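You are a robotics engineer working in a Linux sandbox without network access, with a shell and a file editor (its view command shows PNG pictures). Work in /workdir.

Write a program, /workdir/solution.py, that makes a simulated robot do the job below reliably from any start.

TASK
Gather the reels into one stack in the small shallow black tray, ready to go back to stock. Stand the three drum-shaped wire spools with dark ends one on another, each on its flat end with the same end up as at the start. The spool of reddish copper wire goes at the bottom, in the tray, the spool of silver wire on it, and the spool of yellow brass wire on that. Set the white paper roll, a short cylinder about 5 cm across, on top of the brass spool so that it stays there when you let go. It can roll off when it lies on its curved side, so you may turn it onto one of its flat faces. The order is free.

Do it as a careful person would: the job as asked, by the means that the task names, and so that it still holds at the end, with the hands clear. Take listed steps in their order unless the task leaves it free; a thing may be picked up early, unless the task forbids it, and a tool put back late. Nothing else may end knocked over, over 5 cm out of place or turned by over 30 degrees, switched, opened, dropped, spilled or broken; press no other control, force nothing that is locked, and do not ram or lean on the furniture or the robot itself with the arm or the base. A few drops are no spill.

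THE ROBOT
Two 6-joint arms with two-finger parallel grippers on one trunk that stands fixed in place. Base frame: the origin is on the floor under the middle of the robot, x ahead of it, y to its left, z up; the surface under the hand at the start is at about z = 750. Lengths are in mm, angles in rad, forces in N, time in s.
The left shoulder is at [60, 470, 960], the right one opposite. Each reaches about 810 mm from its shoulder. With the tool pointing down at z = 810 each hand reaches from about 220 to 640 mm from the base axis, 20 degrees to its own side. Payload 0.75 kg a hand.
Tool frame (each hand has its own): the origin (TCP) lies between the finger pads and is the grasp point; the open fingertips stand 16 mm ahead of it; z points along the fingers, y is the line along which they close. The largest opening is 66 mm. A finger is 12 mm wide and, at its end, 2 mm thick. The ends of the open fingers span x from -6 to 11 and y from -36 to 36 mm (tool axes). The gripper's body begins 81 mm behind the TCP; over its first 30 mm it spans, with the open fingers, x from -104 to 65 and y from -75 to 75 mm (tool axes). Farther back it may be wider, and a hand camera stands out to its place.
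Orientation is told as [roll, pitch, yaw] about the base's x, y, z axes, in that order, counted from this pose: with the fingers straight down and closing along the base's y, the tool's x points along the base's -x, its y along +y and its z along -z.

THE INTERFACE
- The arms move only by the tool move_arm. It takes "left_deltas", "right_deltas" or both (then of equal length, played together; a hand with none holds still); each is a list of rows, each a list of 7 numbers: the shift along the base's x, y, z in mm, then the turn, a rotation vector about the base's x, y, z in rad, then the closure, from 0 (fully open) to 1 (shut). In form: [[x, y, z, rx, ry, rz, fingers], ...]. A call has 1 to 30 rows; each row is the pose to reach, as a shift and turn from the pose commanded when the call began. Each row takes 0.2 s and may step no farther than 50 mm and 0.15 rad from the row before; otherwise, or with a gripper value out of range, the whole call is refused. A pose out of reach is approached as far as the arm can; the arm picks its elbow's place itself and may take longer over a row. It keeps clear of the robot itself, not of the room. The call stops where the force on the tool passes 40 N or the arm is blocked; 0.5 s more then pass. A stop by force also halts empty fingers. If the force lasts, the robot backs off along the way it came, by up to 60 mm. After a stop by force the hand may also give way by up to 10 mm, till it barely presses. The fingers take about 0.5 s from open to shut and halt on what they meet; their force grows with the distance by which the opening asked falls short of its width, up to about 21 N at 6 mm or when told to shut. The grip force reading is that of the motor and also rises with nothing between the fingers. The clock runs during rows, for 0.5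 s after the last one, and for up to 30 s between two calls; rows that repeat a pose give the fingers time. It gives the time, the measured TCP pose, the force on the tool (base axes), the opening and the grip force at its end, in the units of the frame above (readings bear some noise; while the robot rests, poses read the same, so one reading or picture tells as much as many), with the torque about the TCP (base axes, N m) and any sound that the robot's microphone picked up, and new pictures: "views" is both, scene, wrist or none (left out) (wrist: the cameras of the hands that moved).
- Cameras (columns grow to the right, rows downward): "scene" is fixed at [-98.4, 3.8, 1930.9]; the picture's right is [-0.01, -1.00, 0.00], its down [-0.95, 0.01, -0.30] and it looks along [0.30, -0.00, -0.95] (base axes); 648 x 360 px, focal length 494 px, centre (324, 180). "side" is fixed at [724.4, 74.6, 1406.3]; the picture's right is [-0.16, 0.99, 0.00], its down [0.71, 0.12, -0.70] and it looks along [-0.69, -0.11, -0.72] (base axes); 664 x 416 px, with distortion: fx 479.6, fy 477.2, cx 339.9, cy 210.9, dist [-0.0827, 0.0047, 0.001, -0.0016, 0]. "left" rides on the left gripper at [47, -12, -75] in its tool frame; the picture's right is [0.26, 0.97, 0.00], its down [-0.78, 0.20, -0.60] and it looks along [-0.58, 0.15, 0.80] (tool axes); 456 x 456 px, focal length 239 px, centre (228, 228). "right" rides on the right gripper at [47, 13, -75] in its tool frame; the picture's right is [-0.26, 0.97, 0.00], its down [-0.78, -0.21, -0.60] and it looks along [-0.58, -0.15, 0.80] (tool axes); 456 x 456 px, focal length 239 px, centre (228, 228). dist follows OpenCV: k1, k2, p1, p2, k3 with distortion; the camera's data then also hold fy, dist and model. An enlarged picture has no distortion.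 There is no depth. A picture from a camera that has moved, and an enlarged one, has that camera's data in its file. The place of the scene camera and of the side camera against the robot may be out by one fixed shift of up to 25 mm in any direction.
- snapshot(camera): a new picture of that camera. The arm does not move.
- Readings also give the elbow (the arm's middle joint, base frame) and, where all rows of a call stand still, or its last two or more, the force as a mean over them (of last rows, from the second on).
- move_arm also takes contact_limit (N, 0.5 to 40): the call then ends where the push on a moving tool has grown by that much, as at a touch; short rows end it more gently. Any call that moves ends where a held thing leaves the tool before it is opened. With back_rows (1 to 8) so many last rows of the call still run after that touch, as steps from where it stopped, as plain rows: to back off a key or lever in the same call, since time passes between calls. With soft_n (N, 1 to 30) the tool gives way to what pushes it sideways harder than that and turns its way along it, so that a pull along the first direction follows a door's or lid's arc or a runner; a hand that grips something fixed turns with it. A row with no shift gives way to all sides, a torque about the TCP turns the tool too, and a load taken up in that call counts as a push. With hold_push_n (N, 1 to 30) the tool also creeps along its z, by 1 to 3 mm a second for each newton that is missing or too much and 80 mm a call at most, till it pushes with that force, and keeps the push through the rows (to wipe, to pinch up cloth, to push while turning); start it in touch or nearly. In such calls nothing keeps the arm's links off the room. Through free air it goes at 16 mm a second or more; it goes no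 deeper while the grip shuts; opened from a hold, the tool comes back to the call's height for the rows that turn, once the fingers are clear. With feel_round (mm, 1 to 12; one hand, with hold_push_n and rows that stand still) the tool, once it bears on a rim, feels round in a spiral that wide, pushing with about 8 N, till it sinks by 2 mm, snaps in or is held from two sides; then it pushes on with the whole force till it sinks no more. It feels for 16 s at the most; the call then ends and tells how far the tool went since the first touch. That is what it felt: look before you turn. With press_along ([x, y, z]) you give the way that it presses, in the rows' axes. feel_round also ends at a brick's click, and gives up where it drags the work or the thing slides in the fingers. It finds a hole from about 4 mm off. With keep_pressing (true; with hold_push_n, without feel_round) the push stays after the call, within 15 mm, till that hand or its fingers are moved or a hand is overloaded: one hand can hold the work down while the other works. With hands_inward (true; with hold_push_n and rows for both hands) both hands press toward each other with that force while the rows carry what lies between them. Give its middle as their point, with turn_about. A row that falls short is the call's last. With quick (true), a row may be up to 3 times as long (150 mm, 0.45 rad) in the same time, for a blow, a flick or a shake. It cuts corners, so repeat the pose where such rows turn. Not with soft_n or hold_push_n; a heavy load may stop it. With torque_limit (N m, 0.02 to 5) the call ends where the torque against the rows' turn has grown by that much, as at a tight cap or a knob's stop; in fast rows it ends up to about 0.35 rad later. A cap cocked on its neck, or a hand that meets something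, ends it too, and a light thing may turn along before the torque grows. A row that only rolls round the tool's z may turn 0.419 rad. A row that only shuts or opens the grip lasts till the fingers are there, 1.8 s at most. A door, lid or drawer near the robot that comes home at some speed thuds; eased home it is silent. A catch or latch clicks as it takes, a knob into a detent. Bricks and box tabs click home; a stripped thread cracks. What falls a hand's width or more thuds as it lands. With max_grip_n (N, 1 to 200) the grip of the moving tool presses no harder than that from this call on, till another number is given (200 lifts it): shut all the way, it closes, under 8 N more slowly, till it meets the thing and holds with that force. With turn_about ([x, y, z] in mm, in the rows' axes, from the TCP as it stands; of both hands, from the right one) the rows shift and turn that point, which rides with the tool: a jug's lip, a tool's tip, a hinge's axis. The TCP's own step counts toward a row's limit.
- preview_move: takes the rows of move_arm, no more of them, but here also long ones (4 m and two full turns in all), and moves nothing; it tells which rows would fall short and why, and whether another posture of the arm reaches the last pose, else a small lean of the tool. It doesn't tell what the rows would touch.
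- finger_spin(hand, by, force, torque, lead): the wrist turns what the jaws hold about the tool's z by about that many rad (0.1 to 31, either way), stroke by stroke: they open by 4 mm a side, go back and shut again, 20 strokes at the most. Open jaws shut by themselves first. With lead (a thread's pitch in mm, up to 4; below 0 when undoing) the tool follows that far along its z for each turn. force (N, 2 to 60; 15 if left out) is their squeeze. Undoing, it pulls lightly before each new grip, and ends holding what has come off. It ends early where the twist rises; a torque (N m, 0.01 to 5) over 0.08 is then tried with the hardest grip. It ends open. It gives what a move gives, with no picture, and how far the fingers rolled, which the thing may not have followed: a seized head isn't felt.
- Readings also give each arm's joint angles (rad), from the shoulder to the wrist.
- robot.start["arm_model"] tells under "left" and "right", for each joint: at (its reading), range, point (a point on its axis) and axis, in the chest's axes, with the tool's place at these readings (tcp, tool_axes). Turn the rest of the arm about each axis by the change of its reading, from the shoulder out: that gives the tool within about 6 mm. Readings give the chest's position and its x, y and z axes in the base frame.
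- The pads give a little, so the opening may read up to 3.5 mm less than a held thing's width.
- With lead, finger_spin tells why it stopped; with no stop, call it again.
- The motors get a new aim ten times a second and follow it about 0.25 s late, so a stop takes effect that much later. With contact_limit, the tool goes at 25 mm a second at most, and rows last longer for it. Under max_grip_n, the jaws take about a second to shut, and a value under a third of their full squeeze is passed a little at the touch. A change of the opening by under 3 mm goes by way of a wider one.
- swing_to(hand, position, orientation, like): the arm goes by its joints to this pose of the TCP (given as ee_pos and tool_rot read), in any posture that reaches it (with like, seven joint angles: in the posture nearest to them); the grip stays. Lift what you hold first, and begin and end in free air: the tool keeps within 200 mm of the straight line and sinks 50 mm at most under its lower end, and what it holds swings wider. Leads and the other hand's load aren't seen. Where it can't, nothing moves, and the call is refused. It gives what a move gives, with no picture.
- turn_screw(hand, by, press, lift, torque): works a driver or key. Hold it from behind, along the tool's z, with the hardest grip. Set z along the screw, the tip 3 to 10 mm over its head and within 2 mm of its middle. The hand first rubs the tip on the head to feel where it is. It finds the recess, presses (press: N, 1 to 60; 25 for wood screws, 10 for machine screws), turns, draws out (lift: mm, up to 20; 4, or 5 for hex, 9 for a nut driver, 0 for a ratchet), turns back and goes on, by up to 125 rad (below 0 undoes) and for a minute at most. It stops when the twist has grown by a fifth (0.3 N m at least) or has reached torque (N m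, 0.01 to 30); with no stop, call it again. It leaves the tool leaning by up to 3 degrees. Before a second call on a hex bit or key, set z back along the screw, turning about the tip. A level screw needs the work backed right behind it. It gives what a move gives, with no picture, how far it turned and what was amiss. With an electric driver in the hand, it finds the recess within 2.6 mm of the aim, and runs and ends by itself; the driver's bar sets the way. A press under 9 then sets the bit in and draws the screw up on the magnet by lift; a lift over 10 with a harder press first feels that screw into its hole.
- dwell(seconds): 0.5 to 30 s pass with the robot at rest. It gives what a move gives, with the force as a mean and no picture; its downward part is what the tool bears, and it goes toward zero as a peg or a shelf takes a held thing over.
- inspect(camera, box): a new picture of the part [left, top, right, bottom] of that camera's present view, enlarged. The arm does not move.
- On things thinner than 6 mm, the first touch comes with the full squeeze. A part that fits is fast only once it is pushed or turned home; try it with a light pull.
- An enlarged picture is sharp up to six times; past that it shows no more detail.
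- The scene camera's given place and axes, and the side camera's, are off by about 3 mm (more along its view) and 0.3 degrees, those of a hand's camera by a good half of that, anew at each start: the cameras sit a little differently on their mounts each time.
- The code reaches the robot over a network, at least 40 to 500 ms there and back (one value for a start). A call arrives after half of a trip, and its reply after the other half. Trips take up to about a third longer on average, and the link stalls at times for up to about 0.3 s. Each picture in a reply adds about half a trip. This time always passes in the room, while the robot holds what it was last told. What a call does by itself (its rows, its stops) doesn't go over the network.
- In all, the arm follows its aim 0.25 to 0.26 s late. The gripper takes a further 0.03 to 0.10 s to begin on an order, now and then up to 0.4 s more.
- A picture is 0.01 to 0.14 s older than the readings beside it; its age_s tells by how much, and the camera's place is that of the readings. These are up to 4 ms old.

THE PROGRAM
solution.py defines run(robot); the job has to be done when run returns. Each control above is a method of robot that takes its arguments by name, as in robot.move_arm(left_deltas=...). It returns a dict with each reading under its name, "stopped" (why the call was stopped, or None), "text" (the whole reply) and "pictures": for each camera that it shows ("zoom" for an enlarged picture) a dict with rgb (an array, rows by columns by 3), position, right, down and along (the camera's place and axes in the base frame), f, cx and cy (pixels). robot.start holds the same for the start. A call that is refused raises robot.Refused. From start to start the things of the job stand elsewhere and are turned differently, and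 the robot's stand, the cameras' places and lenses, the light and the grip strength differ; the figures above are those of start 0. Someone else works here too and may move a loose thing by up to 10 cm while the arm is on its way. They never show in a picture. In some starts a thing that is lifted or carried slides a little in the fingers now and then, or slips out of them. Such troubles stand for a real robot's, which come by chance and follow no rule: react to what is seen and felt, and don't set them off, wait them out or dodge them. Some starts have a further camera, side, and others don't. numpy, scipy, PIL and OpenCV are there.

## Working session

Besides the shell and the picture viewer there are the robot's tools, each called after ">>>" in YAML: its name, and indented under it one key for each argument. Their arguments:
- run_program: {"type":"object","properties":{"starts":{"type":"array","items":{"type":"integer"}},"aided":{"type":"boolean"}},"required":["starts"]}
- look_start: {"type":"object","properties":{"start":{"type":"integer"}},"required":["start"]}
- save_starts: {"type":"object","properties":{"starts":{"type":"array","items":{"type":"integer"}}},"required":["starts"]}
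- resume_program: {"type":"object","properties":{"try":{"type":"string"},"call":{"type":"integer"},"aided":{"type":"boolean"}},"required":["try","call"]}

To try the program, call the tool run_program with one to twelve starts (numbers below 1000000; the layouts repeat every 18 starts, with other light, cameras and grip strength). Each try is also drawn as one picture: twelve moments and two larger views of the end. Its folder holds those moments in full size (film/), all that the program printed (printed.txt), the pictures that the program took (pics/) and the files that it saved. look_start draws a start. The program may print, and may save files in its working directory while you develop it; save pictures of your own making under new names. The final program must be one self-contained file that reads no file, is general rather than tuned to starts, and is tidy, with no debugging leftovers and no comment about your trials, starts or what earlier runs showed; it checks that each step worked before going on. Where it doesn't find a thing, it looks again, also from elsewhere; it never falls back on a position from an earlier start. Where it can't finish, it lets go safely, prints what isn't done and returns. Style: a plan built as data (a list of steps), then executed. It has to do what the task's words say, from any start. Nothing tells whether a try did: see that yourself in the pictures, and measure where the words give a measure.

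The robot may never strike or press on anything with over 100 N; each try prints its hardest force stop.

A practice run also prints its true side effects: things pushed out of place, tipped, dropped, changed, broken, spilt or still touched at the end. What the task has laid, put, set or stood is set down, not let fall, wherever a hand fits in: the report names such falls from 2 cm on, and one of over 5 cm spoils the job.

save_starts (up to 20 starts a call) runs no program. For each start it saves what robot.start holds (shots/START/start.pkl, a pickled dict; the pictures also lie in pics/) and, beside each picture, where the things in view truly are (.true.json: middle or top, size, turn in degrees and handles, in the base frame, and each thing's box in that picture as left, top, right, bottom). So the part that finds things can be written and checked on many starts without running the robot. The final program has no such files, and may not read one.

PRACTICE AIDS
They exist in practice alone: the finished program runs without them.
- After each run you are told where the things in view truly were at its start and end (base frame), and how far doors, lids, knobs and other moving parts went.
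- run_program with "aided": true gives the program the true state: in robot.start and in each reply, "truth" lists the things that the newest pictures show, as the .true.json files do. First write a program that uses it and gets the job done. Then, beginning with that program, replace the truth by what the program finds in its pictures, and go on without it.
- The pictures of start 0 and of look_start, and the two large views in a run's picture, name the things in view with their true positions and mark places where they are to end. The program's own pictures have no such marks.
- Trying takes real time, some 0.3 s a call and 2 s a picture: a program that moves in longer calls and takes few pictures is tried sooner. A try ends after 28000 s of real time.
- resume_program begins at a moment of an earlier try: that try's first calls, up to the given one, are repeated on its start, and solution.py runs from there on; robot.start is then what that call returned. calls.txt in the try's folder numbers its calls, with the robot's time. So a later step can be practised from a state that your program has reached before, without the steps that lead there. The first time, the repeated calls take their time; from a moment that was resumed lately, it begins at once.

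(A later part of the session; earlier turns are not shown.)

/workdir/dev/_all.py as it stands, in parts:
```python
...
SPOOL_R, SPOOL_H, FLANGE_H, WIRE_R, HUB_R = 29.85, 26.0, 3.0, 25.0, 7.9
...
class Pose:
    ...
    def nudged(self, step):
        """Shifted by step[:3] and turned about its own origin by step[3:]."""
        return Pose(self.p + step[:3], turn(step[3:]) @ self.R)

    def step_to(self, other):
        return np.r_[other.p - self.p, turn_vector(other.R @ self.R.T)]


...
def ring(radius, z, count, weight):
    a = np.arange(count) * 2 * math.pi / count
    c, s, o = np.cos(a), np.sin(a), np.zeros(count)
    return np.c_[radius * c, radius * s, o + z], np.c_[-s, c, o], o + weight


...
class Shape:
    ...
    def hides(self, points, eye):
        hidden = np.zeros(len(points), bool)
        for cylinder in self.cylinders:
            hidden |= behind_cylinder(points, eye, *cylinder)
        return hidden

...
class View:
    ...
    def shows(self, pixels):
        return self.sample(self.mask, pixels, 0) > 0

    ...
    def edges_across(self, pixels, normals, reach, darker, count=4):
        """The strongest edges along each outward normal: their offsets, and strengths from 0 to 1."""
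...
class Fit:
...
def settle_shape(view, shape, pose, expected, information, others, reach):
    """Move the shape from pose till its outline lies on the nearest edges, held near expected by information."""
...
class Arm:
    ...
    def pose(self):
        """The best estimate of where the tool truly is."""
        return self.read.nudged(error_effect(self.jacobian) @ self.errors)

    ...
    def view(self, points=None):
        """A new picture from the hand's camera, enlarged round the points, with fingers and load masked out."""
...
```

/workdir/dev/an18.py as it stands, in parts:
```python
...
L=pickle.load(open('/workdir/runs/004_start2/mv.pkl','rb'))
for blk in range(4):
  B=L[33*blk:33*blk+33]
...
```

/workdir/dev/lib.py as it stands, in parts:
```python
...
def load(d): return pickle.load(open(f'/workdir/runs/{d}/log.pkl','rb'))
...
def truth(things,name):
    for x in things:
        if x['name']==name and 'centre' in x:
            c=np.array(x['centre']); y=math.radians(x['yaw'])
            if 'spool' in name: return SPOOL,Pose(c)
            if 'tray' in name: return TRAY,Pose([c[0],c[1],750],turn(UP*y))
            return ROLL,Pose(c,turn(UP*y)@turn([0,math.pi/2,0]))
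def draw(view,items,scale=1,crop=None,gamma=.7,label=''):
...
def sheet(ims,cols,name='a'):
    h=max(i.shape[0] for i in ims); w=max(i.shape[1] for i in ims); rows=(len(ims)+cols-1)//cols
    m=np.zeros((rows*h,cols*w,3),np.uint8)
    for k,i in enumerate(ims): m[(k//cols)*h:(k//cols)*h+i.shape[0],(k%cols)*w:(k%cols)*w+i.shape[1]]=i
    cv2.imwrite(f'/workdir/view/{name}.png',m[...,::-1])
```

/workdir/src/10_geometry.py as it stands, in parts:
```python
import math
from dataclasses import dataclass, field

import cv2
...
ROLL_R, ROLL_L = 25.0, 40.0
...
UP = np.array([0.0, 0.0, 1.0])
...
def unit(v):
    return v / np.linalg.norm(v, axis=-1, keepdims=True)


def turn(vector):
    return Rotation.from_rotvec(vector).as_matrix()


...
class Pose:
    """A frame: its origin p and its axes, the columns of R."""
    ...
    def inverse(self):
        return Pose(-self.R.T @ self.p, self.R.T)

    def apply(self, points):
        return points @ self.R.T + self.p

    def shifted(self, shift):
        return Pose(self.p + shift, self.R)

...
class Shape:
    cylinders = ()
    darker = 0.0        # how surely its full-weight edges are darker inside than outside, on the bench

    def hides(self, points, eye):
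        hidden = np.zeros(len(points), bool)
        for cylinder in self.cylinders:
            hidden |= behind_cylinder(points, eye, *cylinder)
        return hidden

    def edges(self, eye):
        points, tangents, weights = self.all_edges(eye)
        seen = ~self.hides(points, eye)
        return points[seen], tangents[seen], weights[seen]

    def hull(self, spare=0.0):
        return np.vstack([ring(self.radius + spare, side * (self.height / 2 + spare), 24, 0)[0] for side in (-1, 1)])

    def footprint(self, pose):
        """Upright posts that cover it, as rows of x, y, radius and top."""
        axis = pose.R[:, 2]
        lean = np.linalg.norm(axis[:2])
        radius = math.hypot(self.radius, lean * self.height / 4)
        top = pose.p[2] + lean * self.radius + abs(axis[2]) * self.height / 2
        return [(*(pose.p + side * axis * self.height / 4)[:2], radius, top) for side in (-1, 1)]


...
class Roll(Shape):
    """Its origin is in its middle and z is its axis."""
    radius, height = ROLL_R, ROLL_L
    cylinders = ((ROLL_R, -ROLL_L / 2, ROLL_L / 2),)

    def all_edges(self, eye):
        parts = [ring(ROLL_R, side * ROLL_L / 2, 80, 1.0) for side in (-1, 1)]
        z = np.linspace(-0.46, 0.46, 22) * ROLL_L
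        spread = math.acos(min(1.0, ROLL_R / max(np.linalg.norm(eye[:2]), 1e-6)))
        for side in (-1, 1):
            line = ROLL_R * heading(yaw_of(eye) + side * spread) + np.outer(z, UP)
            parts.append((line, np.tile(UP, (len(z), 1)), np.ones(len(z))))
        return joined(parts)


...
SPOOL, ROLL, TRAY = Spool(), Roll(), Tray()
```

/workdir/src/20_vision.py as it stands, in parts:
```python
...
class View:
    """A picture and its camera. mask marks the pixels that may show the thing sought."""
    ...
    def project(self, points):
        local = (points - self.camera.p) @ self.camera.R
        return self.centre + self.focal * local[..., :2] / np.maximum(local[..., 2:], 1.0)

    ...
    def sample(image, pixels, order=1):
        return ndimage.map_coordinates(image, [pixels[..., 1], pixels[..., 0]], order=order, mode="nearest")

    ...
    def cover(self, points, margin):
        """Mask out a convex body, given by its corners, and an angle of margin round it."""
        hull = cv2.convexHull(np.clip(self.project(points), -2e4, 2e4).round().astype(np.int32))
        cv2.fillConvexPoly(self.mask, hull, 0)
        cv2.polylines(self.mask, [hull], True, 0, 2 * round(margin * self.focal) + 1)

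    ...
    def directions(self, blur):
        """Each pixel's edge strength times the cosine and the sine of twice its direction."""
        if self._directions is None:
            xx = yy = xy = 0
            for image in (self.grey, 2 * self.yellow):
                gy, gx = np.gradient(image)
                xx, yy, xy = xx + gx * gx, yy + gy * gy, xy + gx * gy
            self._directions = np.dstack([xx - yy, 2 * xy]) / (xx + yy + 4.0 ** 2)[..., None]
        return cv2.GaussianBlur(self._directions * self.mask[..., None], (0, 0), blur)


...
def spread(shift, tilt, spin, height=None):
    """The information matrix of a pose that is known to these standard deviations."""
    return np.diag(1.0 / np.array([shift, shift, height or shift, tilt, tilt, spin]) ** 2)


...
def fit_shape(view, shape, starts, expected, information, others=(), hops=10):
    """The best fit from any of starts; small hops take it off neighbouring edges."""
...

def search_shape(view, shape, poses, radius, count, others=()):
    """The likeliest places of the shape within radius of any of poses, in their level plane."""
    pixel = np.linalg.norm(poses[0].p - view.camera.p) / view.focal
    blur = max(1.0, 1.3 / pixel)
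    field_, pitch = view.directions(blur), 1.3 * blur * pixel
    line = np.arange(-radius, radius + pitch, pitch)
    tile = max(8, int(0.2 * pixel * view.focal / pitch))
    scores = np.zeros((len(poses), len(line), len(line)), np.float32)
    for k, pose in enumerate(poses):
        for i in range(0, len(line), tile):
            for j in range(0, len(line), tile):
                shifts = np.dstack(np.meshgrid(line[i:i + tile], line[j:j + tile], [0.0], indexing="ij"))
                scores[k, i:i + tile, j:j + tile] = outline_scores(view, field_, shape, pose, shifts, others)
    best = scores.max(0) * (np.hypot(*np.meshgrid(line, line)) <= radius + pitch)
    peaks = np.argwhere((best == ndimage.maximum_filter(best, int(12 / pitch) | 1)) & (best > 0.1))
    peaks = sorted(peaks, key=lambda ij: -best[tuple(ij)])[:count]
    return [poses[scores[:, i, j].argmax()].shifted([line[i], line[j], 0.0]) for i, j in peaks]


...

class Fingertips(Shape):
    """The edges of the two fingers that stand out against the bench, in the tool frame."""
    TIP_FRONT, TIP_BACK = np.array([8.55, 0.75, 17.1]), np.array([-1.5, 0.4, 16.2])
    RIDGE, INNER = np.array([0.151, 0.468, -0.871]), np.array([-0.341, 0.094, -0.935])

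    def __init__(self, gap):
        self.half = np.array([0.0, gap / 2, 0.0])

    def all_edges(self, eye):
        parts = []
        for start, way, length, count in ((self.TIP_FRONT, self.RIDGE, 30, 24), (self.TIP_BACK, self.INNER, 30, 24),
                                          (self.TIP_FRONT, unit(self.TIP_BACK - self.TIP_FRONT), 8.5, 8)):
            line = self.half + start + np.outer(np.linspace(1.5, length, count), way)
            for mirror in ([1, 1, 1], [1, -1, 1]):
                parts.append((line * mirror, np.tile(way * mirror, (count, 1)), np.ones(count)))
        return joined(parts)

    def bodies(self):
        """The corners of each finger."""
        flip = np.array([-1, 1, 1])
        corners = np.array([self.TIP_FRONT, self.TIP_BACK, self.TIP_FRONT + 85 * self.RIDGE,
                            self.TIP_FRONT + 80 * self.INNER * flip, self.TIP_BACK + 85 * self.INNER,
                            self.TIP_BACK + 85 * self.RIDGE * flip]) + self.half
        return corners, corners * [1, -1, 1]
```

View /workdir/view/a.png

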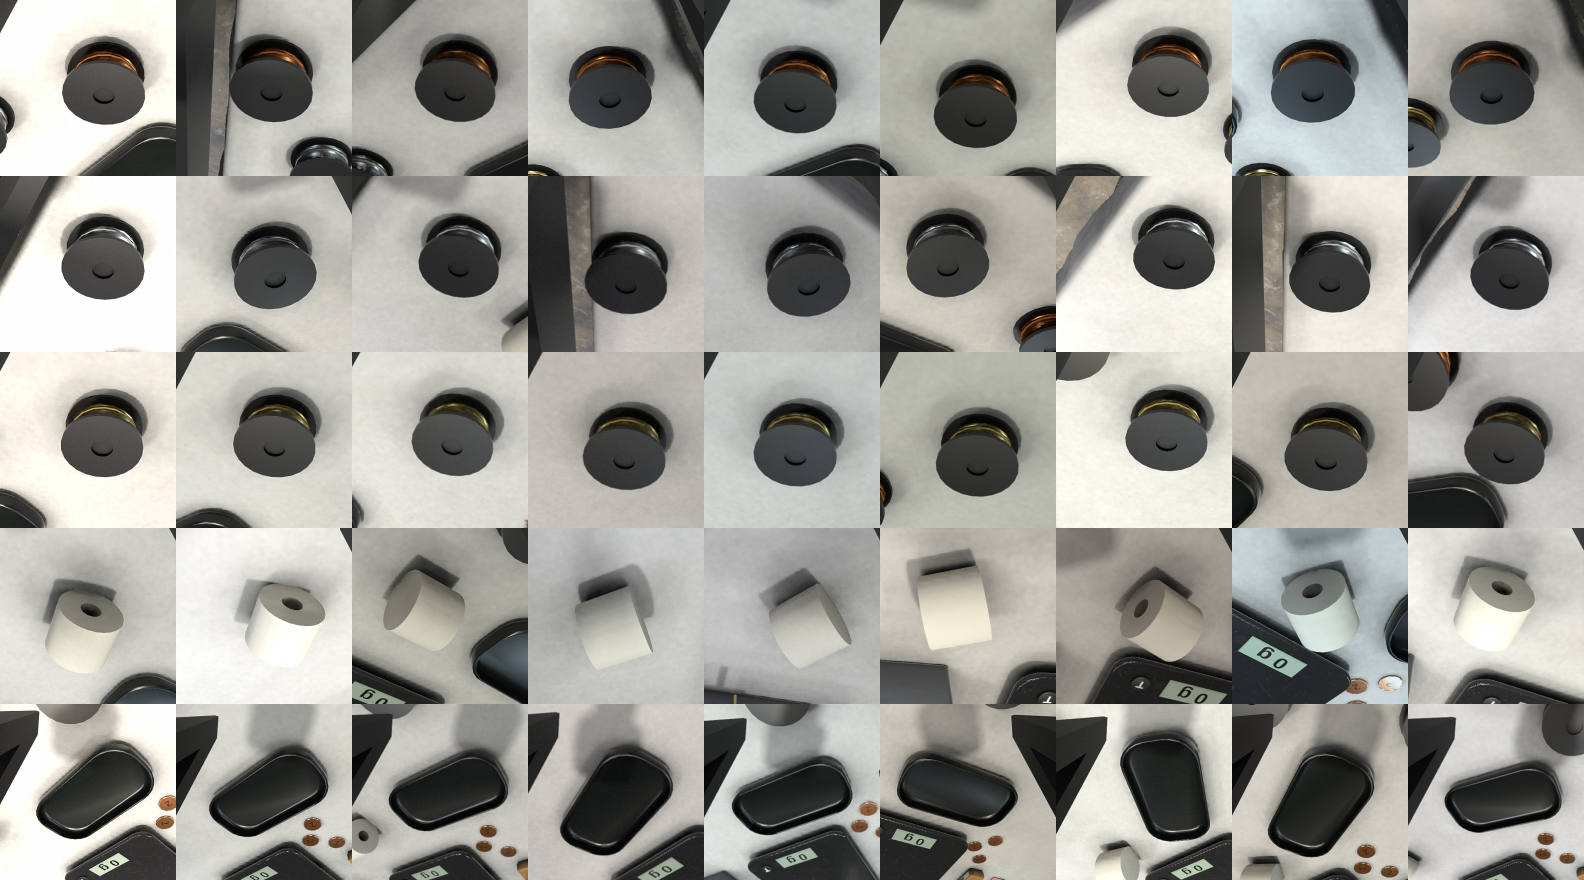

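```bash
cd /workdir; python3 - <<'E'
p='/workdir/src/20_vision.py'; s=open(p).read()
a=s.index('def search_shape'); b=s.index('class Fingertips')
s=s[:a]+'''def search_shape(view, shape, poses, reach, count):
    """The likeliest places of the shape within reach (in x, in y) of any of poses, in their level plane."""
    distance = np.linalg.norm(poses[0].p - view.camera.p)
    blur = max(1.0, 1.3 * view.focal / distance)
    directions, pitch = view.directions(blur), 1.3 * blur * distance / view.focal
    xs, ys = (np.arange(-half, half + pitch, pitch) for half in reach)
    shifts = np.stack(np.meshgrid(xs, ys, [0.0], indexing="ij"), -1)[:, :, 0]
    tile = max(8, int(0.12 * distance / pitch))
    scores = np.zeros((len(poses), len(xs), len(ys)), np.float32)
    for k, i, j in itertools.product(range(len(poses)), range(0, len(xs), tile), range(0, len(ys), tile)):
        cells = np.s_[i:i + tile, j:j + tile]
        scores[k][cells] = outline_scores(view, directions, shape, poses[k], shifts[cells])
    best = scores.max(0)
    peaks = np.argwhere((best == ndimage.maximum_filter(best, int(14 / pitch) | 1)) & (best > 0.1))
    peaks = sorted(peaks, key=lambda ij: -best[tuple(ij)])[:count]
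    return [poses[scores[:, i, j].argmax()].shifted(shifts[i, j]) for i, j in peaks]


def outline_scores(view, directions, shape, pose, shifts):
    """How well the outline matches the edge directions at each of some nearby shifts."""
    centred = pose.shifted(shifts.mean((0, 1)))
    if (centred.p - view.camera.p) @ view.camera.R[:, 2] < 40:
        return 0.0
    points, tangents, weights = (a[::2] for a in shape.edges(centred.inverse().apply(view.camera.p)))
    outline = view.project(centred.apply(points))
    along = unit(view.project(centred.apply(points + 0.1 * tangents)) - outline + 1e-9)
    pattern = (along[:, 1] - 1j * along[:, 0]) ** 2 * weights
    middles = view.project(pose.p + shifts)
    size = np.linalg.norm(centred.p - view.camera.p) / np.linalg.norm(pose.p + shifts - view.camera.p, axis=2)
    u, v = (np.clip(middles[..., k, None] + 0.5 + size[..., None] * (outline - view.project(centred.p))[:, k],
                    0, view.mask.shape[1 - k] - 1).astype(int) for k in (0, 1))
    shown = view.mask[v, u]
    scores = ((directions[v, u] * shown) @ pattern.conj()).real / np.maximum(shown @ weights, 0.6 * weights.sum())
    return scores * view.paleness(pose.p + shifts + 0.8 * shape.radius * UP) if shape.pale else scores


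'''+s[b:]
s=s.replace('''        return cv2.GaussianBlur(self._directions * self.mask[..., None], (0, 0), blur)
''','''        return cv2.GaussianBlur(self._directions * self.mask[..., None], (0, 0), blur).view(np.complex64)[..., 0]

    def paleness(self, points):
        """How like white paper the picture is at the points, from 0 to 1."""
        pixels = self.project(points)
        grey, yellow = self.sample(self.grey, pixels) + 1, self.sample(self.yellow, pixels)
        return np.clip((grey / self.bright - 0.45) / 0.3, 0, 1) * np.clip((0.45 - np.abs(yellow) / grey) / 0.15, 0, 1)
''')
s=s.replace('''"""Each pixel's edge strength times the cosine and the sine of twice its direction."""''','''"""For each pixel a complex number: its edge's strength, at twice the angle of the edge's normal."""''')
open(p,'w').write(s)
p='/workdir/src/10_geometry.py'; s=open(p).read()
s=s.replace('import math\nfrom dataclasses import dataclass, field\n','import itertools\nimport math\nfrom dataclasses import dataclass\n')
s=s.replace('''than outside, on the bench
''','''than outside, on the bench
    pale = False
''')
s=s.replace("radius, height = ROLL_R, ROLL_L\n","radius, height, pale = ROLL_R, ROLL_L, True\n")
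open(p,'w').write(s)
E
cd dev; cat > an22.py <<'E'
from lib import *
LY=lambda y: turn(UP*y)@turn([0,math.pi/2,0])
ims=[]
for s in range(18,27):
    D=pickle.load(open(f'/workdir/runs/005_start{s}/data.pkl','rb')); T=D['truth']
    v=View(D['scene']); v.cover(np.array([[x,y,828.] for x in(-100,182) for y in(-600,600)]),0)
    for shape,names,poses in((SPOOL,['copper wire spool','silver wire spool','brass wire spool'],[Pose([400,0,763])]),(ROLL,['tag roll'],[Pose([400,0,775],LY(y)) for y in np.arange(0,math.pi,.26)]),(TRAY,['black tray'],[Pose([400,0,750],turn(UP*y)) for y in np.arange(0,math.pi,.13)])):
        t=time.time(); c=search_shape(v,shape,poses,(215,470),8); t1=time.time()-t
        fits=[fit_shape(v,shape,[p],p,spread(8,.01,.2,8),hops=2) for p in c]
        line=''
        for f in fits:
            tr=any(np.linalg.norm((truth(T,n)[1].p-f.pose.p)[:2])<32 for n in names if truth(T,n))
            line+=' %s%.2f/%.1f'%('*' if tr else ' ',f.support,f.seen)
        print(s,type(shape).__name__[:4],'%.1f %.1fs'%(t1,time.time()-t),line)
        if shape is ROLL: ims+=[draw(v,[(shape,f.pose,(255,0,0))],crop=(v.project(f.pose.p),25,120),gamma=1) for f in fits]
sheet([ims[8*(k%9)+k//9] for k in range(36)],9)
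print([x for x in T if 'tray' in x['name']])
E
python3 an22.py
```

```text
18 Spoo 0.1 0.3s  *0.76/1.0 *0.71/1.0 *0.79/1.0  0.55/1.0  0.48/1.0  0.50/1.0  0.51/1.0  0.43/1.0
18 Roll 1.5 1.7s   0.63/1.0  0.61/1.0 *0.58/1.0  0.55/1.0  0.56/1.0 *0.78/1.0  0.54/1.0  0.58/1.0
18 Tray 1.9 2.0s   0.97/1.0  0.48/0.8  0.34/1.0  0.41/1.0  0.49/1.0  0.47/1.0  0.45/1.0  0.50/0.6
19 Spoo 0.1 0.3s  *0.78/1.0 *0.79/1.0 *0.72/0.9  0.52/1.0  0.45/1.0  0.53/1.0  0.50/1.0  0.45/1.0
19 Roll 1.4 1.6s  *0.80/1.0  0.58/1.0  0.66/1.0  0.65/1.0  0.63/1.0  0.76/0.7  0.59/1.0  0.58/1.0
19 Tray 1.6 1.7s   0.96/1.0  0.33/1.0  0.40/1.0  0.34/1.0  0.42/0.9  0.56/1.0  0.32/1.0  0.53/1.0
20 Spoo 0.1 0.3s  *0.76/1.0 *0.83/1.0 *0.74/1.0  0.43/1.0  0.48/1.0  0.44/1.0  0.42/1.0  0.42/1.0
20 Roll 1.5 1.7s  *0.80/1.0  0.53/1.0  0.65/1.0 *0.56/1.0  0.45/1.0  0.60/1.0  0.58/1.0  0.45/1.0
20 Tray 1.7 1.8s   0.95/1.0  0.53/0.8  0.53/0.7  0.51/0.9  0.53/0.5  0.44/0.6  0.49/0.7  0.65/0.8
21 Spoo 0.1 0.3s  *0.80/1.0 *0.76/1.0  0.43/1.0  0.47/1.0  0.46/1.0  0.45/1.0 *0.80/0.4  0.48/1.0
21 Roll 1.2 1.3s  *0.70/1.0  0.72/0.8  0.55/1.0  0.65/0.9  0.56/1.0  0.49/1.0  0.53/1.0  0.49/1.0
21 Tray 1.4 1.5s   0.96/1.0  0.42/1.0  0.62/0.5  0.55/0.6  0.47/1.0  0.39/0.8  0.47/0.7  0.12/0.8
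22 Spoo 0.1 0.3s  *0.76/1.0 *0.74/1.0 *0.78/1.0  0.50/1.0  0.53/1.0  0.62/1.0  0.51/1.0  0.37/1.0
22 Roll 0.8 1.0s  *0.81/1.0  0.56/1.0 *0.49/1.0  0.32/1.0  0.46/1.0  0.36/1.0  0.33/1.0  0.46/1.0
22 Tray 0.8 0.9s   0.95/1.0  0.37/1.0  0.33/1.0  0.46/1.0  0.43/1.0  0.37/1.0  0.30/1.0  0.09/1.0
23 Spoo 0.2 0.3s  *0.75/1.0 *0.74/1.0 *0.80/1.0  0.49/1.0  0.54/1.0  0.48/1.0  0.47/1.0  0.44/1.0
23 Roll 1.5 1.6s   0.68/1.0  0.58/1.0  0.68/1.0 *0.78/1.0  0.62/1.0  0.55/1.0  0.60/1.0  0.59/1.0
23 Tray 1.8 1.8s   0.96/1.0  0.35/1.0  0.65/0.5  0.62/0.5  0.33/1.0  0.67/0.5  0.67/0.5  0.69/0.5
24 Spoo 0.1 0.3s  *0.77/1.0 *0.91/1.0 *0.81/1.0  0.54/1.0  0.54/1.0  0.39/1.0  0.35/1.0  0.48/1.0
24 Roll 1.2 1.3s  *0.80/1.0  0.70/1.0  0.53/1.0  0.57/1.0  0.59/1.0  0.53/1.0  0.47/1.0 *0.54/1.0
24 Tray 1.2 1.3s   0.98/1.0  0.55/0.6  0.51/0.6  0.51/0.6  0.58/0.6  0.54/0.6  0.64/0.6  0.54/0.6
25 Spoo 0.1 0.3s  *0.85/1.0 *0.74/1.0 *0.81/1.0  0.48/1.0  0.42/1.0  0.47/1.0  0.40/1.0  0.42/1.0
25 Roll 1.3 1.5s  *0.83/1.0  0.57/1.0  0.46/1.0  0.47/1.0  0.43/1.0 *0.60/1.0  0.55/1.0  0.41/1.0
25 Tray 1.7 1.8s   0.98/1.0  0.68/0.5  0.42/1.0  0.40/1.0  0.41/1.0  0.59/0.5  0.50/1.0  0.44/1.0
26 Spoo 0.1 0.3s  *0.85/1.0 *0.84/1.0 *0.77/1.0  0.50/1.0  0.54/1.0  0.41/1.0  0.48/1.0  0.48/1.0
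26 Roll 1.6 1.8s  *0.55/1.0  0.54/1.0  0.64/1.0  0.57/1.0  0.51/1.0  0.49/1.0  0.55/1.0  0.64/1.0
26 Tray 1.7 1.8s   0.97/1.0  0.65/0.5  0.51/1.0  0.32/1.0  0.54/0.6  0.39/1.0  0.40/1.0  0.54/1.0
[{'name': 'black tray', 'top': [378.0, -16.0, 754.0], 'size': [144.0, 74.0], 'yaw': -107.0}]
```

View /workdir/view/a.png

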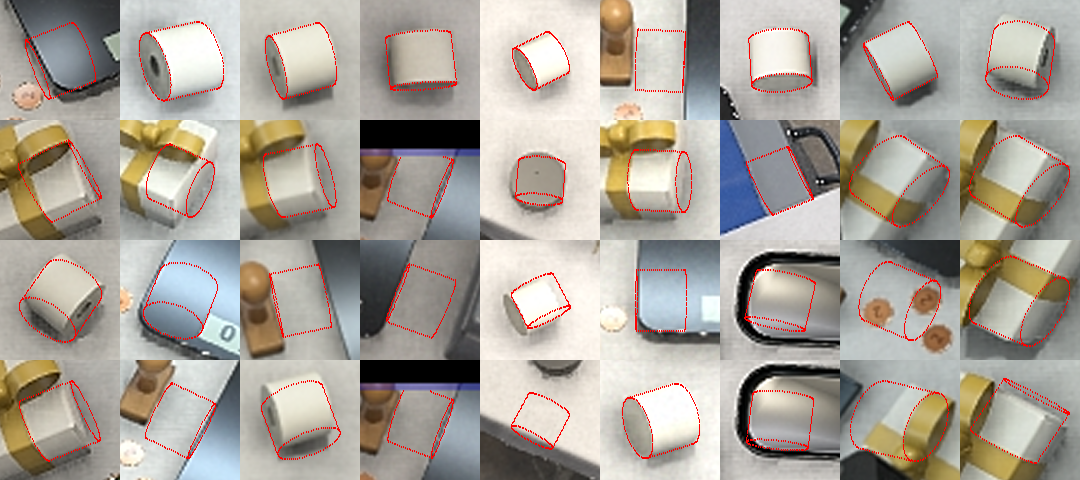

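```bash
cd /workdir/dev; cat > an23.py <<'E'
from lib import *
def mkview(l):
    v=View(dict(rgb=l[2],f=l[4],cx=l[5][0]+.5,cy=l[5][1]+.5),Pose(*l[6])); v.mask=l[3]; return v
def wire(view,pose):
    points=np.vstack([ring(WIRE_R,z,72,0)[0] for z in np.linspace(-8,8,9)])
    eye=pose.inverse().apply(view.camera.p)
    pixels=view.project(pose.apply(points[~SPOOL.hides(points,eye)]))
    pixels=pixels[view.shows(pixels)]
    white=view.rgb[view.grey>=view.bright*.9].mean(0)
    c=np.array([view.sample(ch,pixels).mean() for ch in np.moveaxis(view.rgb,2,0)])/white
    return c/c.sum(),len(pixels),c.mean()
if __name__=='__main__':
  np.set_printoptions(precision=2)
  for n in ['copper wire spool','silver wire spool','brass wire spool','tag roll']:
    for s in range(18,27):
        D=pickle.load(open(f'/workdir/runs/005_start{s}/data.pkl','rb'))
        l=[l for l in D['looks'] if l[0]==n][0]; v=mkview(l); sh,tp=truth(D['truth'],n)
        poses=[tp.shifted([0,0,z]).nudged(np.r_[0,0,0,0,0,y]) for z in(-8,0,8) for y in((0,) if sh is SPOOL else np.arange(0,3.14,.26))]
        st=[x for p in poses for x in search_shape(v,sh,[p],(35,35),max(1,6//len(poses)))]
        f=fit_shape(v,sh,st,tp,spread(25,.06,1,12))
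        print(n[:4],s,'%.2f'%f.support,tp.step_to(f.pose)[:3].round(1),np.degrees(tp.step_to(f.pose)[3:]).round(1),wire(v,f.pose) if sh is SPOOL else '')
E
python3 an23.py
```

```text
copp 18 0.86 [ 1.4  7.6 -0.9] [0.6 1.1 1.2] (array([0.5 , 0.31, 0.19], dtype=float32), 148, np.float32(0.25197682))
copp 19 0.80 [ 0.1  6.3 -2.5] [ 1.3 -0.3  1.1] (array([0.51, 0.31, 0.18], dtype=float32), 148, np.float32(0.21608321))
copp 20 0.79 [ 2.2  7.  -5.8] [ 3.3 -3.2  0.6] (array([0.52, 0.31, 0.17], dtype=float32), 153, np.float32(0.1957774))
copp 21 0.80 [-0.1 -4.   0.4] [ 0.2  0.9 -1.1] (array([0.51, 0.31, 0.18], dtype=float32), 150, np.float32(0.19871084))
copp 22 0.78 [-0.5 -2.7  2.6] [-0.5 -0.5 -1.6] (array([0.5 , 0.31, 0.18], dtype=float32), 154, np.float32(0.22861387))
copp 23 0.80 [ 7.  -5.2  8.1] [-2.1 -0.7 -1.8] (array([0.52, 0.31, 0.17], dtype=float32), 154, np.float32(0.20814861))
copp 24 0.73 [-0.4 16.3 -4.8] [2.2 1.8 8.9] (array([0.5 , 0.32, 0.18], dtype=float32), 152, np.float32(0.20004068))
copp 25 0.80 [-1.4 -8.7 -0.2] [-0.3  2.8 -4.7] (array([0.51, 0.31, 0.18], dtype=float32), 155, np.float32(0.1985877))
copp 26 0.78 [-3.  -8.8  3. ] [0.7 3.9 2. ] (array([0.51, 0.31, 0.18], dtype=float32), 159, np.float32(0.21523398))
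silv 18 0.85 [ 2.2  7.7 -1.4] [0.8 0.9 0.4] (array([0.34, 0.34, 0.33], dtype=float32), 148, np.float32(0.37651384))
silv 19 0.76 [-6.8  6.2  3.2] [-0.6 -2.5 -3.7] (array([0.32, 0.33, 0.35], dtype=float32), 153, np.float32(0.27420425))
silv 20 0.41 [ 3.9 10.2 -4.5] [ 3.4 -3.3 12.5] (array([0.32, 0.33, 0.34], dtype=float32), 154, np.float32(0.3449056))
silv 21 0.75 [ 2.3 -4.2  3.5] [-0.7 -1.   0.1] (array([0.32, 0.33, 0.34], dtype=float32), 172, np.float32(0.32648894))
silv 22 0.76 [-6.  14.   6.4] [ 1.1 -1.8 -1. ] (array([0.32, 0.33, 0.34], dtype=float32), 153, np.float32(0.2684769))
silv 23 0.56 [  3.2 -14.9  -4.3] [-0.8 -1.8 -6.1] (array([0.32, 0.33, 0.34], dtype=float32), 131, np.float32(0.3334696))
silv 24 0.80 [ 6.5 19.7 -5.1] [2.7 1.2 1.9] (array([0.32, 0.33, 0.34], dtype=float32), 160, np.float32(0.34945306))
silv 25 0.82 [ 3.4 -6.3  1.4] [-0.6 -2.4 -1.5] (array([0.32, 0.33, 0.34], dtype=float32), 159, np.float32(0.39459953))
silv 26 0.74 [ 7.  -2.3 -1.4] [ 1.4 -6.2 -6.3] (array([0.32, 0.33, 0.34], dtype=float32), 150, np.float32(0.3635614))
bras 18 0.83 [-0.4  6.8 -0.4] [0.2 1.1 0. ] (array([0.4 , 0.36, 0.23], dtype=float32), 149, np.float32(0.2902047))
bras 19 0.80 [-1.5  4.4 -0.7] [ 1.1 -0.1  6.5] (array([0.4 , 0.36, 0.23], dtype=float32), 153, np.float32(0.2646505))
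bras 20 0.59 [-3.1  7.4 -0.8] [ 2.4 -1.6  8.7] (array([0.4 , 0.36, 0.24], dtype=float32), 146, np.float32(0.24615389))
bras 21 0.76 [3.3 0.7 3.4] [ 0.  -1.2  0.4] (array([0.4 , 0.37, 0.23], dtype=float32), 154, np.float32(0.28298286))
bras 22 0.77 [ 0.7 -2.3  2.9] [-0.4 -0.6  0.1] (array([0.4 , 0.36, 0.23], dtype=float32), 154, np.float32(0.2902818))
bras 23 0.79 [ 7.6 -2.3  7.2] [-1.7 -1.1 -0.5] (array([0.4 , 0.37, 0.23], dtype=float32), 154, np.float32(0.30446818))
bras 24 0.54 [-2.1 13.2 -6.2] [ 0.2 -0.  -4.7] (array([0.41, 0.37, 0.23], dtype=float32), 145, np.float32(0.26802263))
bras 25 0.81 [ 4.7 -1.9  4.8] [ 0.4 -2.1 -0.1] (array([0.41, 0.37, 0.23], dtype=float32), 150, np.float32(0.263303))
bras 26 0.80 [ 4.2 -1.6 -1.8] [ 3.  -4.9 -0.4] (array([0.41, 0.36, 0.23], dtype=float32), 154, np.float32(0.26809117))
tag  18 0.86 [7.8 4.6 7.3] [ 1.  -2.8 -0.2] 
tag  19 0.87 [11.2 14.   7.5] [-1.9 -2.   6.1] 
tag  20 0.90 [  0.9 -11.6  -3. ] [-1.2  0.  -1.7] 
tag  21 0.80 [2.1 2.6 3.5] [ 0.1 -0.2 -1.3] 
tag  22 0.86 [-0.8 12.2  5.4] [-0.9 -1.2  3.8] 
tag  23 0.91 [-3.8 -9.7 -4.7] [-1.6 -0.6  0.5] 
tag  24 0.90 [-6.9 11.7  2.9] [0.2 0.  5.7] 
tag  25 0.94 [-3.1 -5.6 -1.1] [-0.6  0.4 -1.6] 
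tag  26 0.86 [-6.4 -1.5 -0.9] [-0.2  2.5 -2.8] 
```

```bash
cd /workdir/dev; cat > an24.py <<'E'
from an23 import *
def fit2(view, shape, starts, expected, information, others=(), hops=10, most=60, div=250, good=.72):
    best = max((settle_shape(view, shape, start, expected, information, others, 8.0) for start in starts), key=lambda fit: fit.score)
    chance = np.random.default_rng(0); n=0
    while n<hops or (best.support<good and n<most):
        n+=1
        loose = np.linalg.inv(best.information / (div if not isinstance(div,tuple) else div[n%len(div)]) + information)
        hop = np.linalg.cholesky(loose) @ chance.standard_normal(6)
        fit = settle_shape(view, shape, best.pose.nudged(hop), expected, information, others, 6.0)
        if fit.score > best.score: best = fit
    return best,n
cases=[]
rng=np.random.default_rng(0)
for n in ['copper wire spool','silver wire spool','brass wire spool']:
    for s in range(18,27):
        D=pickle.load(open(f'/workdir/runs/005_start{s}/data.pkl','rb'))
        l=[l for l in D['looks'] if l[0]==n][0]; v=mkview(l); sh,tp=truth(D['truth'],n)
        for k in range(2):
            p0=tp.nudged(rng.normal(size=6)*[3,3,3,.01,.01,0])
            st=[x for z in(-8,0,8) for x in search_shape(v,sh,[p0.shifted([0,0,z])],(35,35),2)]
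            cases.append((v,st,p0))
res={}
for name,kw in dict(base=dict(most=10),ad=dict(),d60=dict(div=60),d1000=dict(div=1000),mix=dict(div=(100,400,1500))).items():
    t=time.time(); r=[fit2(v,SPOOL,st,p0,spread(25,.06,1,12),**kw) for v,st,p0 in cases]
    res[name]=np.array([f.support for f,n in r]); print(name,'%.2fs'%((time.time()-t)/len(cases)),'hops %.1f'%np.mean([n for f,n in r]),np.sort(res[name])[:10].round(2).tolist())
best=np.max(list(res.values()),0)
for k,v in res.items(): print(k,(best-v>.03).sum())
E
python3 an24.py
```

```text
base 0.11s hops 10.0 [0.38, 0.42, 0.45, 0.46, 0.48, 0.51, 0.56, 0.57, 0.61, 0.68]
ad 0.17s hops 19.7 [0.5, 0.57, 0.61, 0.7, 0.73, 0.74, 0.74, 0.74, 0.75, 0.75]
d60 0.14s hops 13.9 [0.66, 0.68, 0.74, 0.74, 0.74, 0.75, 0.75, 0.75, 0.75, 0.76]
d1000 0.21s hops 25.1 [0.42, 0.45, 0.45, 0.46, 0.48, 0.51, 0.53, 0.53, 0.54, 0.56]
mix 0.19s hops 20.6 [0.38, 0.42, 0.46, 0.57, 0.69, 0.7, 0.71, 0.72, 0.72, 0.73]
base 13
ad 7
d60 4
d1000 23
mix 11
```

```bash
cd /workdir/dev; sed -i 's/^for name,kw in .*/for name,kw in dict(d15=dict(div=15),d30=dict(div=30),d60=dict(div=60),d30h20=dict(div=30,hops=20),mix=dict(div=(15,40,100),hops=20),mix2=dict(div=(20,60),hops=30,good=.75)).items():/' an24.py; python3 an24.py
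```

```text
d15 0.12s hops 12.7 [0.47, 0.72, 0.73, 0.73, 0.74, 0.75, 0.75, 0.75, 0.76, 0.76]
d30 0.14s hops 13.8 [0.47, 0.73, 0.74, 0.74, 0.75, 0.75, 0.76, 0.76, 0.77, 0.77]
d60 0.14s hops 13.9 [0.66, 0.68, 0.74, 0.74, 0.74, 0.75, 0.75, 0.75, 0.75, 0.76]
d30h20 0.20s hops 22.6 [0.47, 0.73, 0.74, 0.74, 0.75, 0.75, 0.76, 0.76, 0.77, 0.77]
mix 0.20s hops 23.2 [0.44, 0.55, 0.57, 0.75, 0.75, 0.75, 0.76, 0.76, 0.77, 0.77]
mix2 0.26s hops 32.1 [0.48, 0.55, 0.59, 0.75, 0.75, 0.75, 0.76, 0.76, 0.76, 0.76]
d15 7
d30 5
d60 6
d30h20 4
mix 3
mix2 4
```

```bash
cd /workdir/dev; python3 - <<'E'
s=open('an24.py').read()
s=s.replace("cases=[]","""def fit3(view, shape, starts, expected, information, others=(), hops=12, chains=4, div=40, good=.72):
    fits = sorted((settle_shape(view, shape, start, expected, information, others, 8.0) for start in starts), key=lambda fit: -fit.score)
    chance = np.random.default_rng(0); n=0; best=fits[0]
    for fit in (fits*chains)[:chains]:
        for _ in range(hops):
            n+=1
            loose = np.linalg.inv(fit.information / div + information)
            hop = np.linalg.cholesky(loose) @ chance.standard_normal(6)
            fit = max(fit, settle_shape(view, shape, fit.pose.nudged(hop), expected, information, others, 6.0), key=lambda fit: fit.score)
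        best=max(best,fit,key=lambda fit: fit.score)
        if best.support>good: break
    return best,n
cases=[]""")
s=s.replace("range(2):","range(4):").replace("r=[fit2(","r=[fit3(")
import re
s=re.sub(r"for name,kw in .*","for name,kw in dict(d20=dict(div=20),d40=dict(),d40h20=dict(hops=20),d70=dict(div=70,hops=16,good=.76)).items():",s)
open('an24.py','w').write(s)
E
python3 an24.py
```

```text
d20 0.16s hops 16.6 [0.44, 0.51, 0.52, 0.52, 0.53, 0.54, 0.54, 0.55, 0.55, 0.55]
d40 0.16s hops 15.8 [0.38, 0.49, 0.5, 0.5, 0.53, 0.55, 0.55, 0.56, 0.6, 0.64]
d40h20 0.25s hops 25.7 [0.49, 0.51, 0.52, 0.55, 0.55, 0.56, 0.56, 0.6, 0.65, 0.75]
d70 0.24s hops 23.9 [0.41, 0.45, 0.46, 0.5, 0.5, 0.53, 0.56, 0.71, 0.71, 0.75]
d20 9
d40 9
d40h20 6
d70 8
```

```bash
cd /workdir/dev; python3 - <<'E'
s=open('an24.py').read()
s=s[:s.index('res={}')]+'''
ims=[]
for k,(v,st,p0) in enumerate(cases):
    f,n=fit3(v,SPOOL,st,p0,spread(25,.06,1,12))
    if f.support<.62 and len(ims)<8:
        ims.append(draw(v,[(SPOOL,st[0],(0,255,0)),(SPOOL,f.pose,(255,0,0))],crop=(v.project(f.pose.p),135,380),label='%d %.2f %s %s'%(k,f.support,p0.step_to(f.pose)[:3].round(0),np.degrees(p0.step_to(f.pose)[3:5]).round(0))))
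sheet(ims,4)
'''
open('an25.py','w').write(s)
E
python3 an25.py
```

```text
(no output)
```

View /workdir/view/a.png

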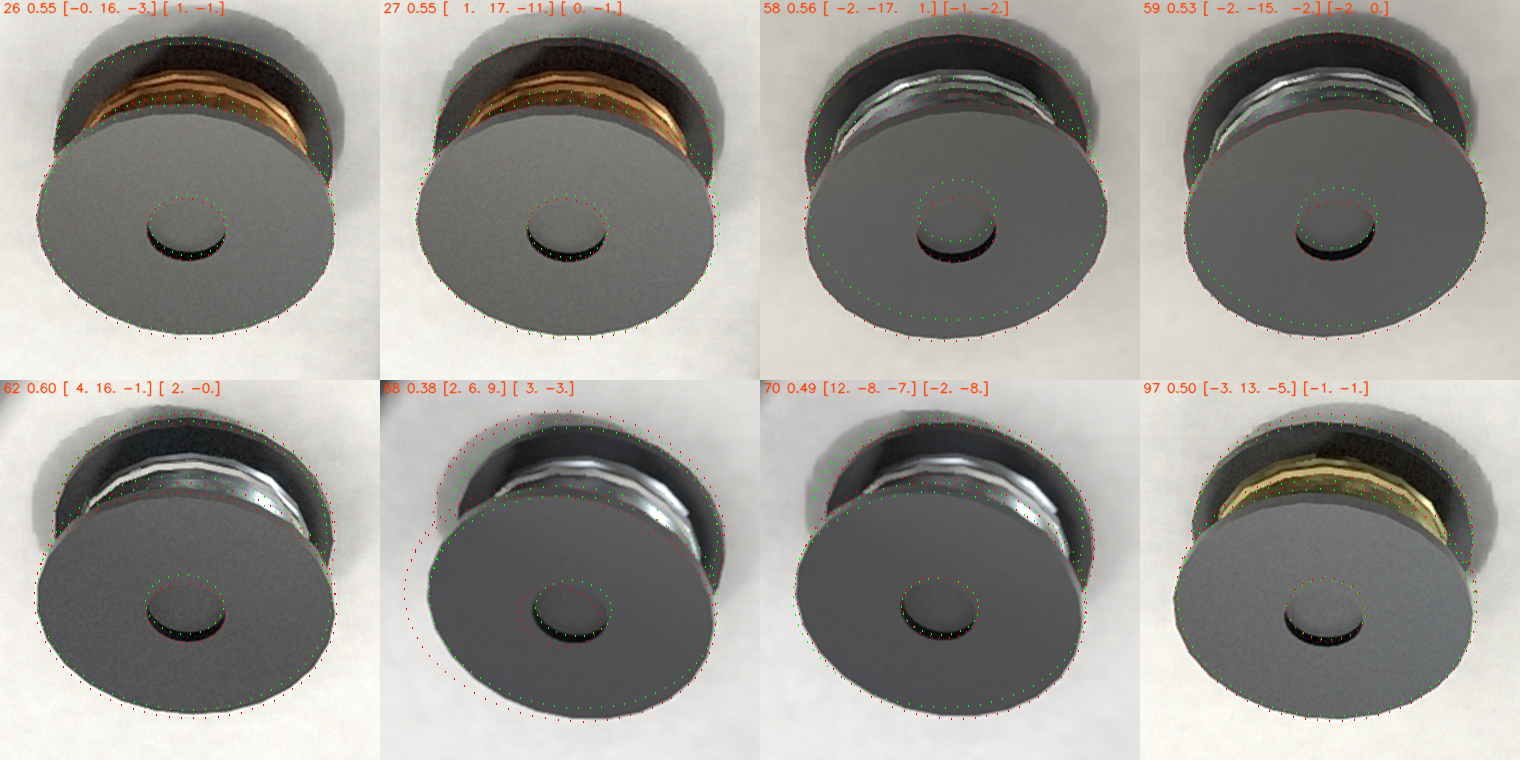

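```bash
cd /workdir/dev; python3 - <<'E'
s=open('an24.py').read()
s=s.replace("cases=[]",'''MODE=dict(pw=2,w=(1/2,1/3,1/4),r=1)
def settle_shape(view, shape, pose, expected, information, others, reach):
    reach=reach*MODE['r']
    for reach_now, widths, pw in ((reach, [reach*w for w in MODE['w']],MODE['pw']), (3.0, (1.2, 1.0, 0.8),0)):
        points, pixels, normals, weights = view.outline(shape, pose, others)
        if len(points) < 12:
            return Fit(pose, 0.0, 0.0, information)
        offsets, strengths = view.edges_across(pixels, normals, reach_now, shape.darker * (weights == 1))
        lone=(strengths[:,0]/(strengths.sum(1)+1e-6))**pw
        def across(candidate):
            return ((view.project(candidate.apply(points)) - pixels) * normals).sum(1)
        slopes = np.array([across(pose.nudged(step)) / step.sum() for step in np.diag([0.1, 0.1, 0.1, 0.002, 0.002, 0.002])]).T
        for width in widths:
            misses = offsets - across(pose)[:, None]
            pulls = strengths / (1 + (misses / width) ** 2 / 2) ** 2
            rows = np.arange(len(points)), pulls.argmax(1)
            trust = pulls[rows] * weights*lone / max(width, 1.5) ** 2
            total = (slopes.T * trust) @ slopes + information
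            pull = slopes.T @ (trust * misses[rows]) + information @ pose.step_to(expected)
            pose = pose.nudged(np.linalg.solve(total, pull))
    agreement = (strengths * np.exp(-0.5 * ((offsets - across(pose)[:, None]) / 0.9) ** 2)).max(1)
    support = float(agreement @ weights / weights.sum())
    seen = float(weights.sum() / shape.edges(pose.inverse().apply(view.camera.p))[2].sum())
    off = pose.step_to(expected)
    score = support * min(1.0, 0.6 + seen) - 0.006 * off @ information @ off
    return Fit(pose, support, seen, total, score)
cases=[]''')
s=s[:s.index('res={}')]+'''
res={}
for name,m in dict(p2=dict(pw=2,w=(1/2,1/3,1/4),r=1),p4=dict(pw=4,w=(1/2,1/3,1/4),r=1),p0w=dict(pw=0,w=(1,1/2,1/3,1/4),r=1.5),p2w=dict(pw=2,w=(1,1/2,1/3,1/4),r=1.5),p3w=dict(pw=3,w=(1,.7,1/2,1/3,1/5),r=1.5),p3=dict(pw=3,w=(1,.7,1/2,1/3,1/5),r=1)).items():
    MODE.update(m)
    t=time.time(); r=[fit3(v,SPOOL,st,p0,spread(25,.06,1,12),hops=8) for v,st,p0 in cases]
    r0=np.array([fit3(v,SPOOL,st,p0,spread(25,.06,1,12),hops=0)[0].support for v,st,p0 in cases])
    res[name]=np.array([f.support for f,n in r]); print(name,'%.2fs'%((time.time()-t)/len(cases)),'hops %.1f'%np.mean([n for f,n in r]),'nohop fails',(r0<.7).sum(),np.sort(res[name])[:10].round(2).tolist())
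best=np.max(list(res.values()),0)
for k,v in res.items(): print(k,(best-v>.03).sum())
'''
open('an26.py','w').write(s)
E
python3 an26.py
```

```text
p2 0.16s hops 11.3 nohop fails 35 [0.43, 0.44, 0.46, 0.47, 0.5, 0.51, 0.54, 0.55, 0.56, 0.56]
p4 0.16s hops 10.1 nohop fails 23 [0.31, 0.44, 0.44, 0.51, 0.54, 0.62, 0.62, 0.65, 0.72, 0.74]
p0w 0.22s hops 12.7 nohop fails 44 [0.45, 0.45, 0.48, 0.48, 0.5, 0.52, 0.53, 0.53, 0.55, 0.55]
p2w 0.20s hops 10.4 nohop fails 29 [0.43, 0.44, 0.53, 0.54, 0.57, 0.57, 0.62, 0.7, 0.72, 0.72]
p3w 0.18s hops 9.6 nohop fails 23 [0.43, 0.48, 0.55, 0.56, 0.57, 0.67, 0.74, 0.74, 0.75, 0.75]
p3 0.16s hops 9.3 nohop fails 19 [0.44, 0.53, 0.67, 0.68, 0.72, 0.74, 0.74, 0.74, 0.74, 0.75]
p2 20
p4 9
p0w 21
p2w 15
p3w 12
p3 7
```

```bash
cd /workdir/dev; python3 - <<'E'
s=open('an26.py').read()
s=s.replace("loose = np.linalg.inv(fit.information / div + information)","loose = np.linalg.inv(fit.information / div + information + MODE['cap'])")
s=s[:s.index('res={}')]+'''
res={}
MODE.update(pw=3,w=(1,.7,1/2,1/3,1/5),r=1)
for name,m,kw in [('a',dict(cap=spread(4,.025,1)),dict(div=1000)),('b',dict(cap=spread(3,.02,1)),dict(div=300)),('c',dict(cap=spread(2,.015,1,4)),dict(div=3000)),('d',dict(cap=spread(4,.025,1),r=1.6),dict(div=1000)),('e',dict(cap=spread(4,.025,1),r=1.6,pw=5),dict(div=1000)),('f',dict(cap=spread(4,.025,1),r=1,pw=5),dict(div=1000))]:
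    MODE.update(m)
    t=time.time(); r=[fit3(v,SPOOL,st,p0,spread(25,.06,1,12),hops=8,**kw) for v,st,p0 in cases]; t=time.time()-t
    r0=np.array([fit3(v,SPOOL,st,p0,spread(25,.06,1,12),hops=0)[0].support for v,st,p0 in cases])
    res[name]=np.array([f.support for f,n in r]); print(name,'%.2fs'%(t/len(cases)),'hops %.1f'%np.mean([n for f,n in r]),'nohop fails',(r0<.7).sum(),np.sort(res[name])[:10].round(2).tolist())
best=np.max(list(res.values()),0)
for k,v in res.items(): print(k,(best-v>.03).sum())
'''
open('an27.py','w').write(s)
E
python3 an27.py
```

```text
a 0.13s hops 10.7 nohop fails 19 [0.38, 0.44, 0.45, 0.52, 0.53, 0.61, 0.63, 0.65, 0.65, 0.66]
b 0.11s hops 9.7 nohop fails 19 [0.34, 0.52, 0.54, 0.61, 0.64, 0.65, 0.7, 0.74, 0.74, 0.74]
c 0.12s hops 10.7 nohop fails 19 [0.41, 0.42, 0.49, 0.52, 0.52, 0.61, 0.65, 0.65, 0.66, 0.68]
d 0.13s hops 10.1 nohop fails 26 [0.4, 0.4, 0.48, 0.49, 0.52, 0.56, 0.58, 0.67, 0.73, 0.74]
e 0.14s hops 11.3 nohop fails 28 [0.33, 0.36, 0.43, 0.44, 0.47, 0.49, 0.53, 0.6, 0.64, 0.66]
f 0.11s hops 11.1 nohop fails 18 [0.42, 0.45, 0.47, 0.53, 0.61, 0.63, 0.63, 0.64, 0.64, 0.67]
a 13
b 8
c 13
d 14
e 20
f 17
```

```bash
cd /workdir/dev; python3 - <<'E'
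s=open('an26.py').read()
s=s[:s.index('res={}')]+'''
def best_starts(view,shape,expected,doubt,reach,n,count,bl=1.3):
    chance=np.random.default_rng(0)
    distance = np.linalg.norm(expected.p - view.camera.p)
    blur = max(1.0, bl * view.focal / distance)
    directions, pitch = view.directions(blur), 1.3 * blur * distance / view.focal
    xs = np.arange(-reach, reach + pitch, pitch)
    shifts = np.stack(np.meshgrid(xs, xs, [0.0], indexing="ij"), -1)[:, :, 0]
    out=[]
    for step in chance.multivariate_normal(np.zeros(6),doubt,n)*[0,0,1,1,1,1]:
        p=expected.nudged(step); sc=outline_scores(view,directions,shape,p,shifts)
        ij=np.unravel_index(sc.argmax(),sc.shape); out.append((sc[ij],p.shifted(shifts[ij])))
    return [p for s,p in sorted(out,key=lambda x:-x[0])[:count]]
res={}
MODE.update(pw=3,w=(1,.7,1/2,1/3,1/5),r=1)
for name,n,count,bl,kw in [('a',60,6,1.3,dict(hops=6)),('b',60,6,.8,dict(hops=6)),('c',60,12,1.3,dict(hops=6)),('d',24,12,1.3,dict(hops=6))]:
    t=time.time(); S=[best_starts(v,SPOOL,p0,np.linalg.inv(spread(25,.04,1,8)),30,n,count,bl) for v,st,p0 in cases]
    r=[fit3(v,SPOOL,s_,p0,spread(25,.06,1,12),**kw) for (v,st,p0),s_ in zip(cases,S)]; t=time.time()-t
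    r0=np.array([fit3(v,SPOOL,s_,p0,spread(25,.06,1,12),hops=0)[0].support for (v,st,p0),s_ in zip(cases,S)])
    res[name]=np.array([f.support for f,n in r]); print(name,'%.2fs'%(t/len(cases)),'hops %.1f'%np.mean([n for f,n in r]),'nohop fails',(r0<.7).sum(),np.sort(res[name])[:10].round(2).tolist())
best=np.max(list(res.values()),0)
for k,v in res.items(): print(k,(best-v>.03).sum())
'''
open('an28.py','w').write(s)
E
python3 an28.py
```

```text
a 0.38s hops 11.8 nohop fails 71 [0.24, 0.29, 0.29, 0.3, 0.3, 0.32, 0.33, 0.33, 0.34, 0.37]
b 0.69s hops 11.6 nohop fails 68 [0.26, 0.28, 0.28, 0.3, 0.31, 0.32, 0.33, 0.34, 0.37, 0.37]
c 0.43s hops 10.3 nohop fails 48 [0.27, 0.29, 0.3, 0.41, 0.41, 0.46, 0.47, 0.5, 0.53, 0.54]
d 0.25s hops 9.4 nohop fails 53 [0.24, 0.3, 0.35, 0.41, 0.45, 0.46, 0.48, 0.5, 0.52, 0.54]
a 30
b 34
c 22
d 16
```

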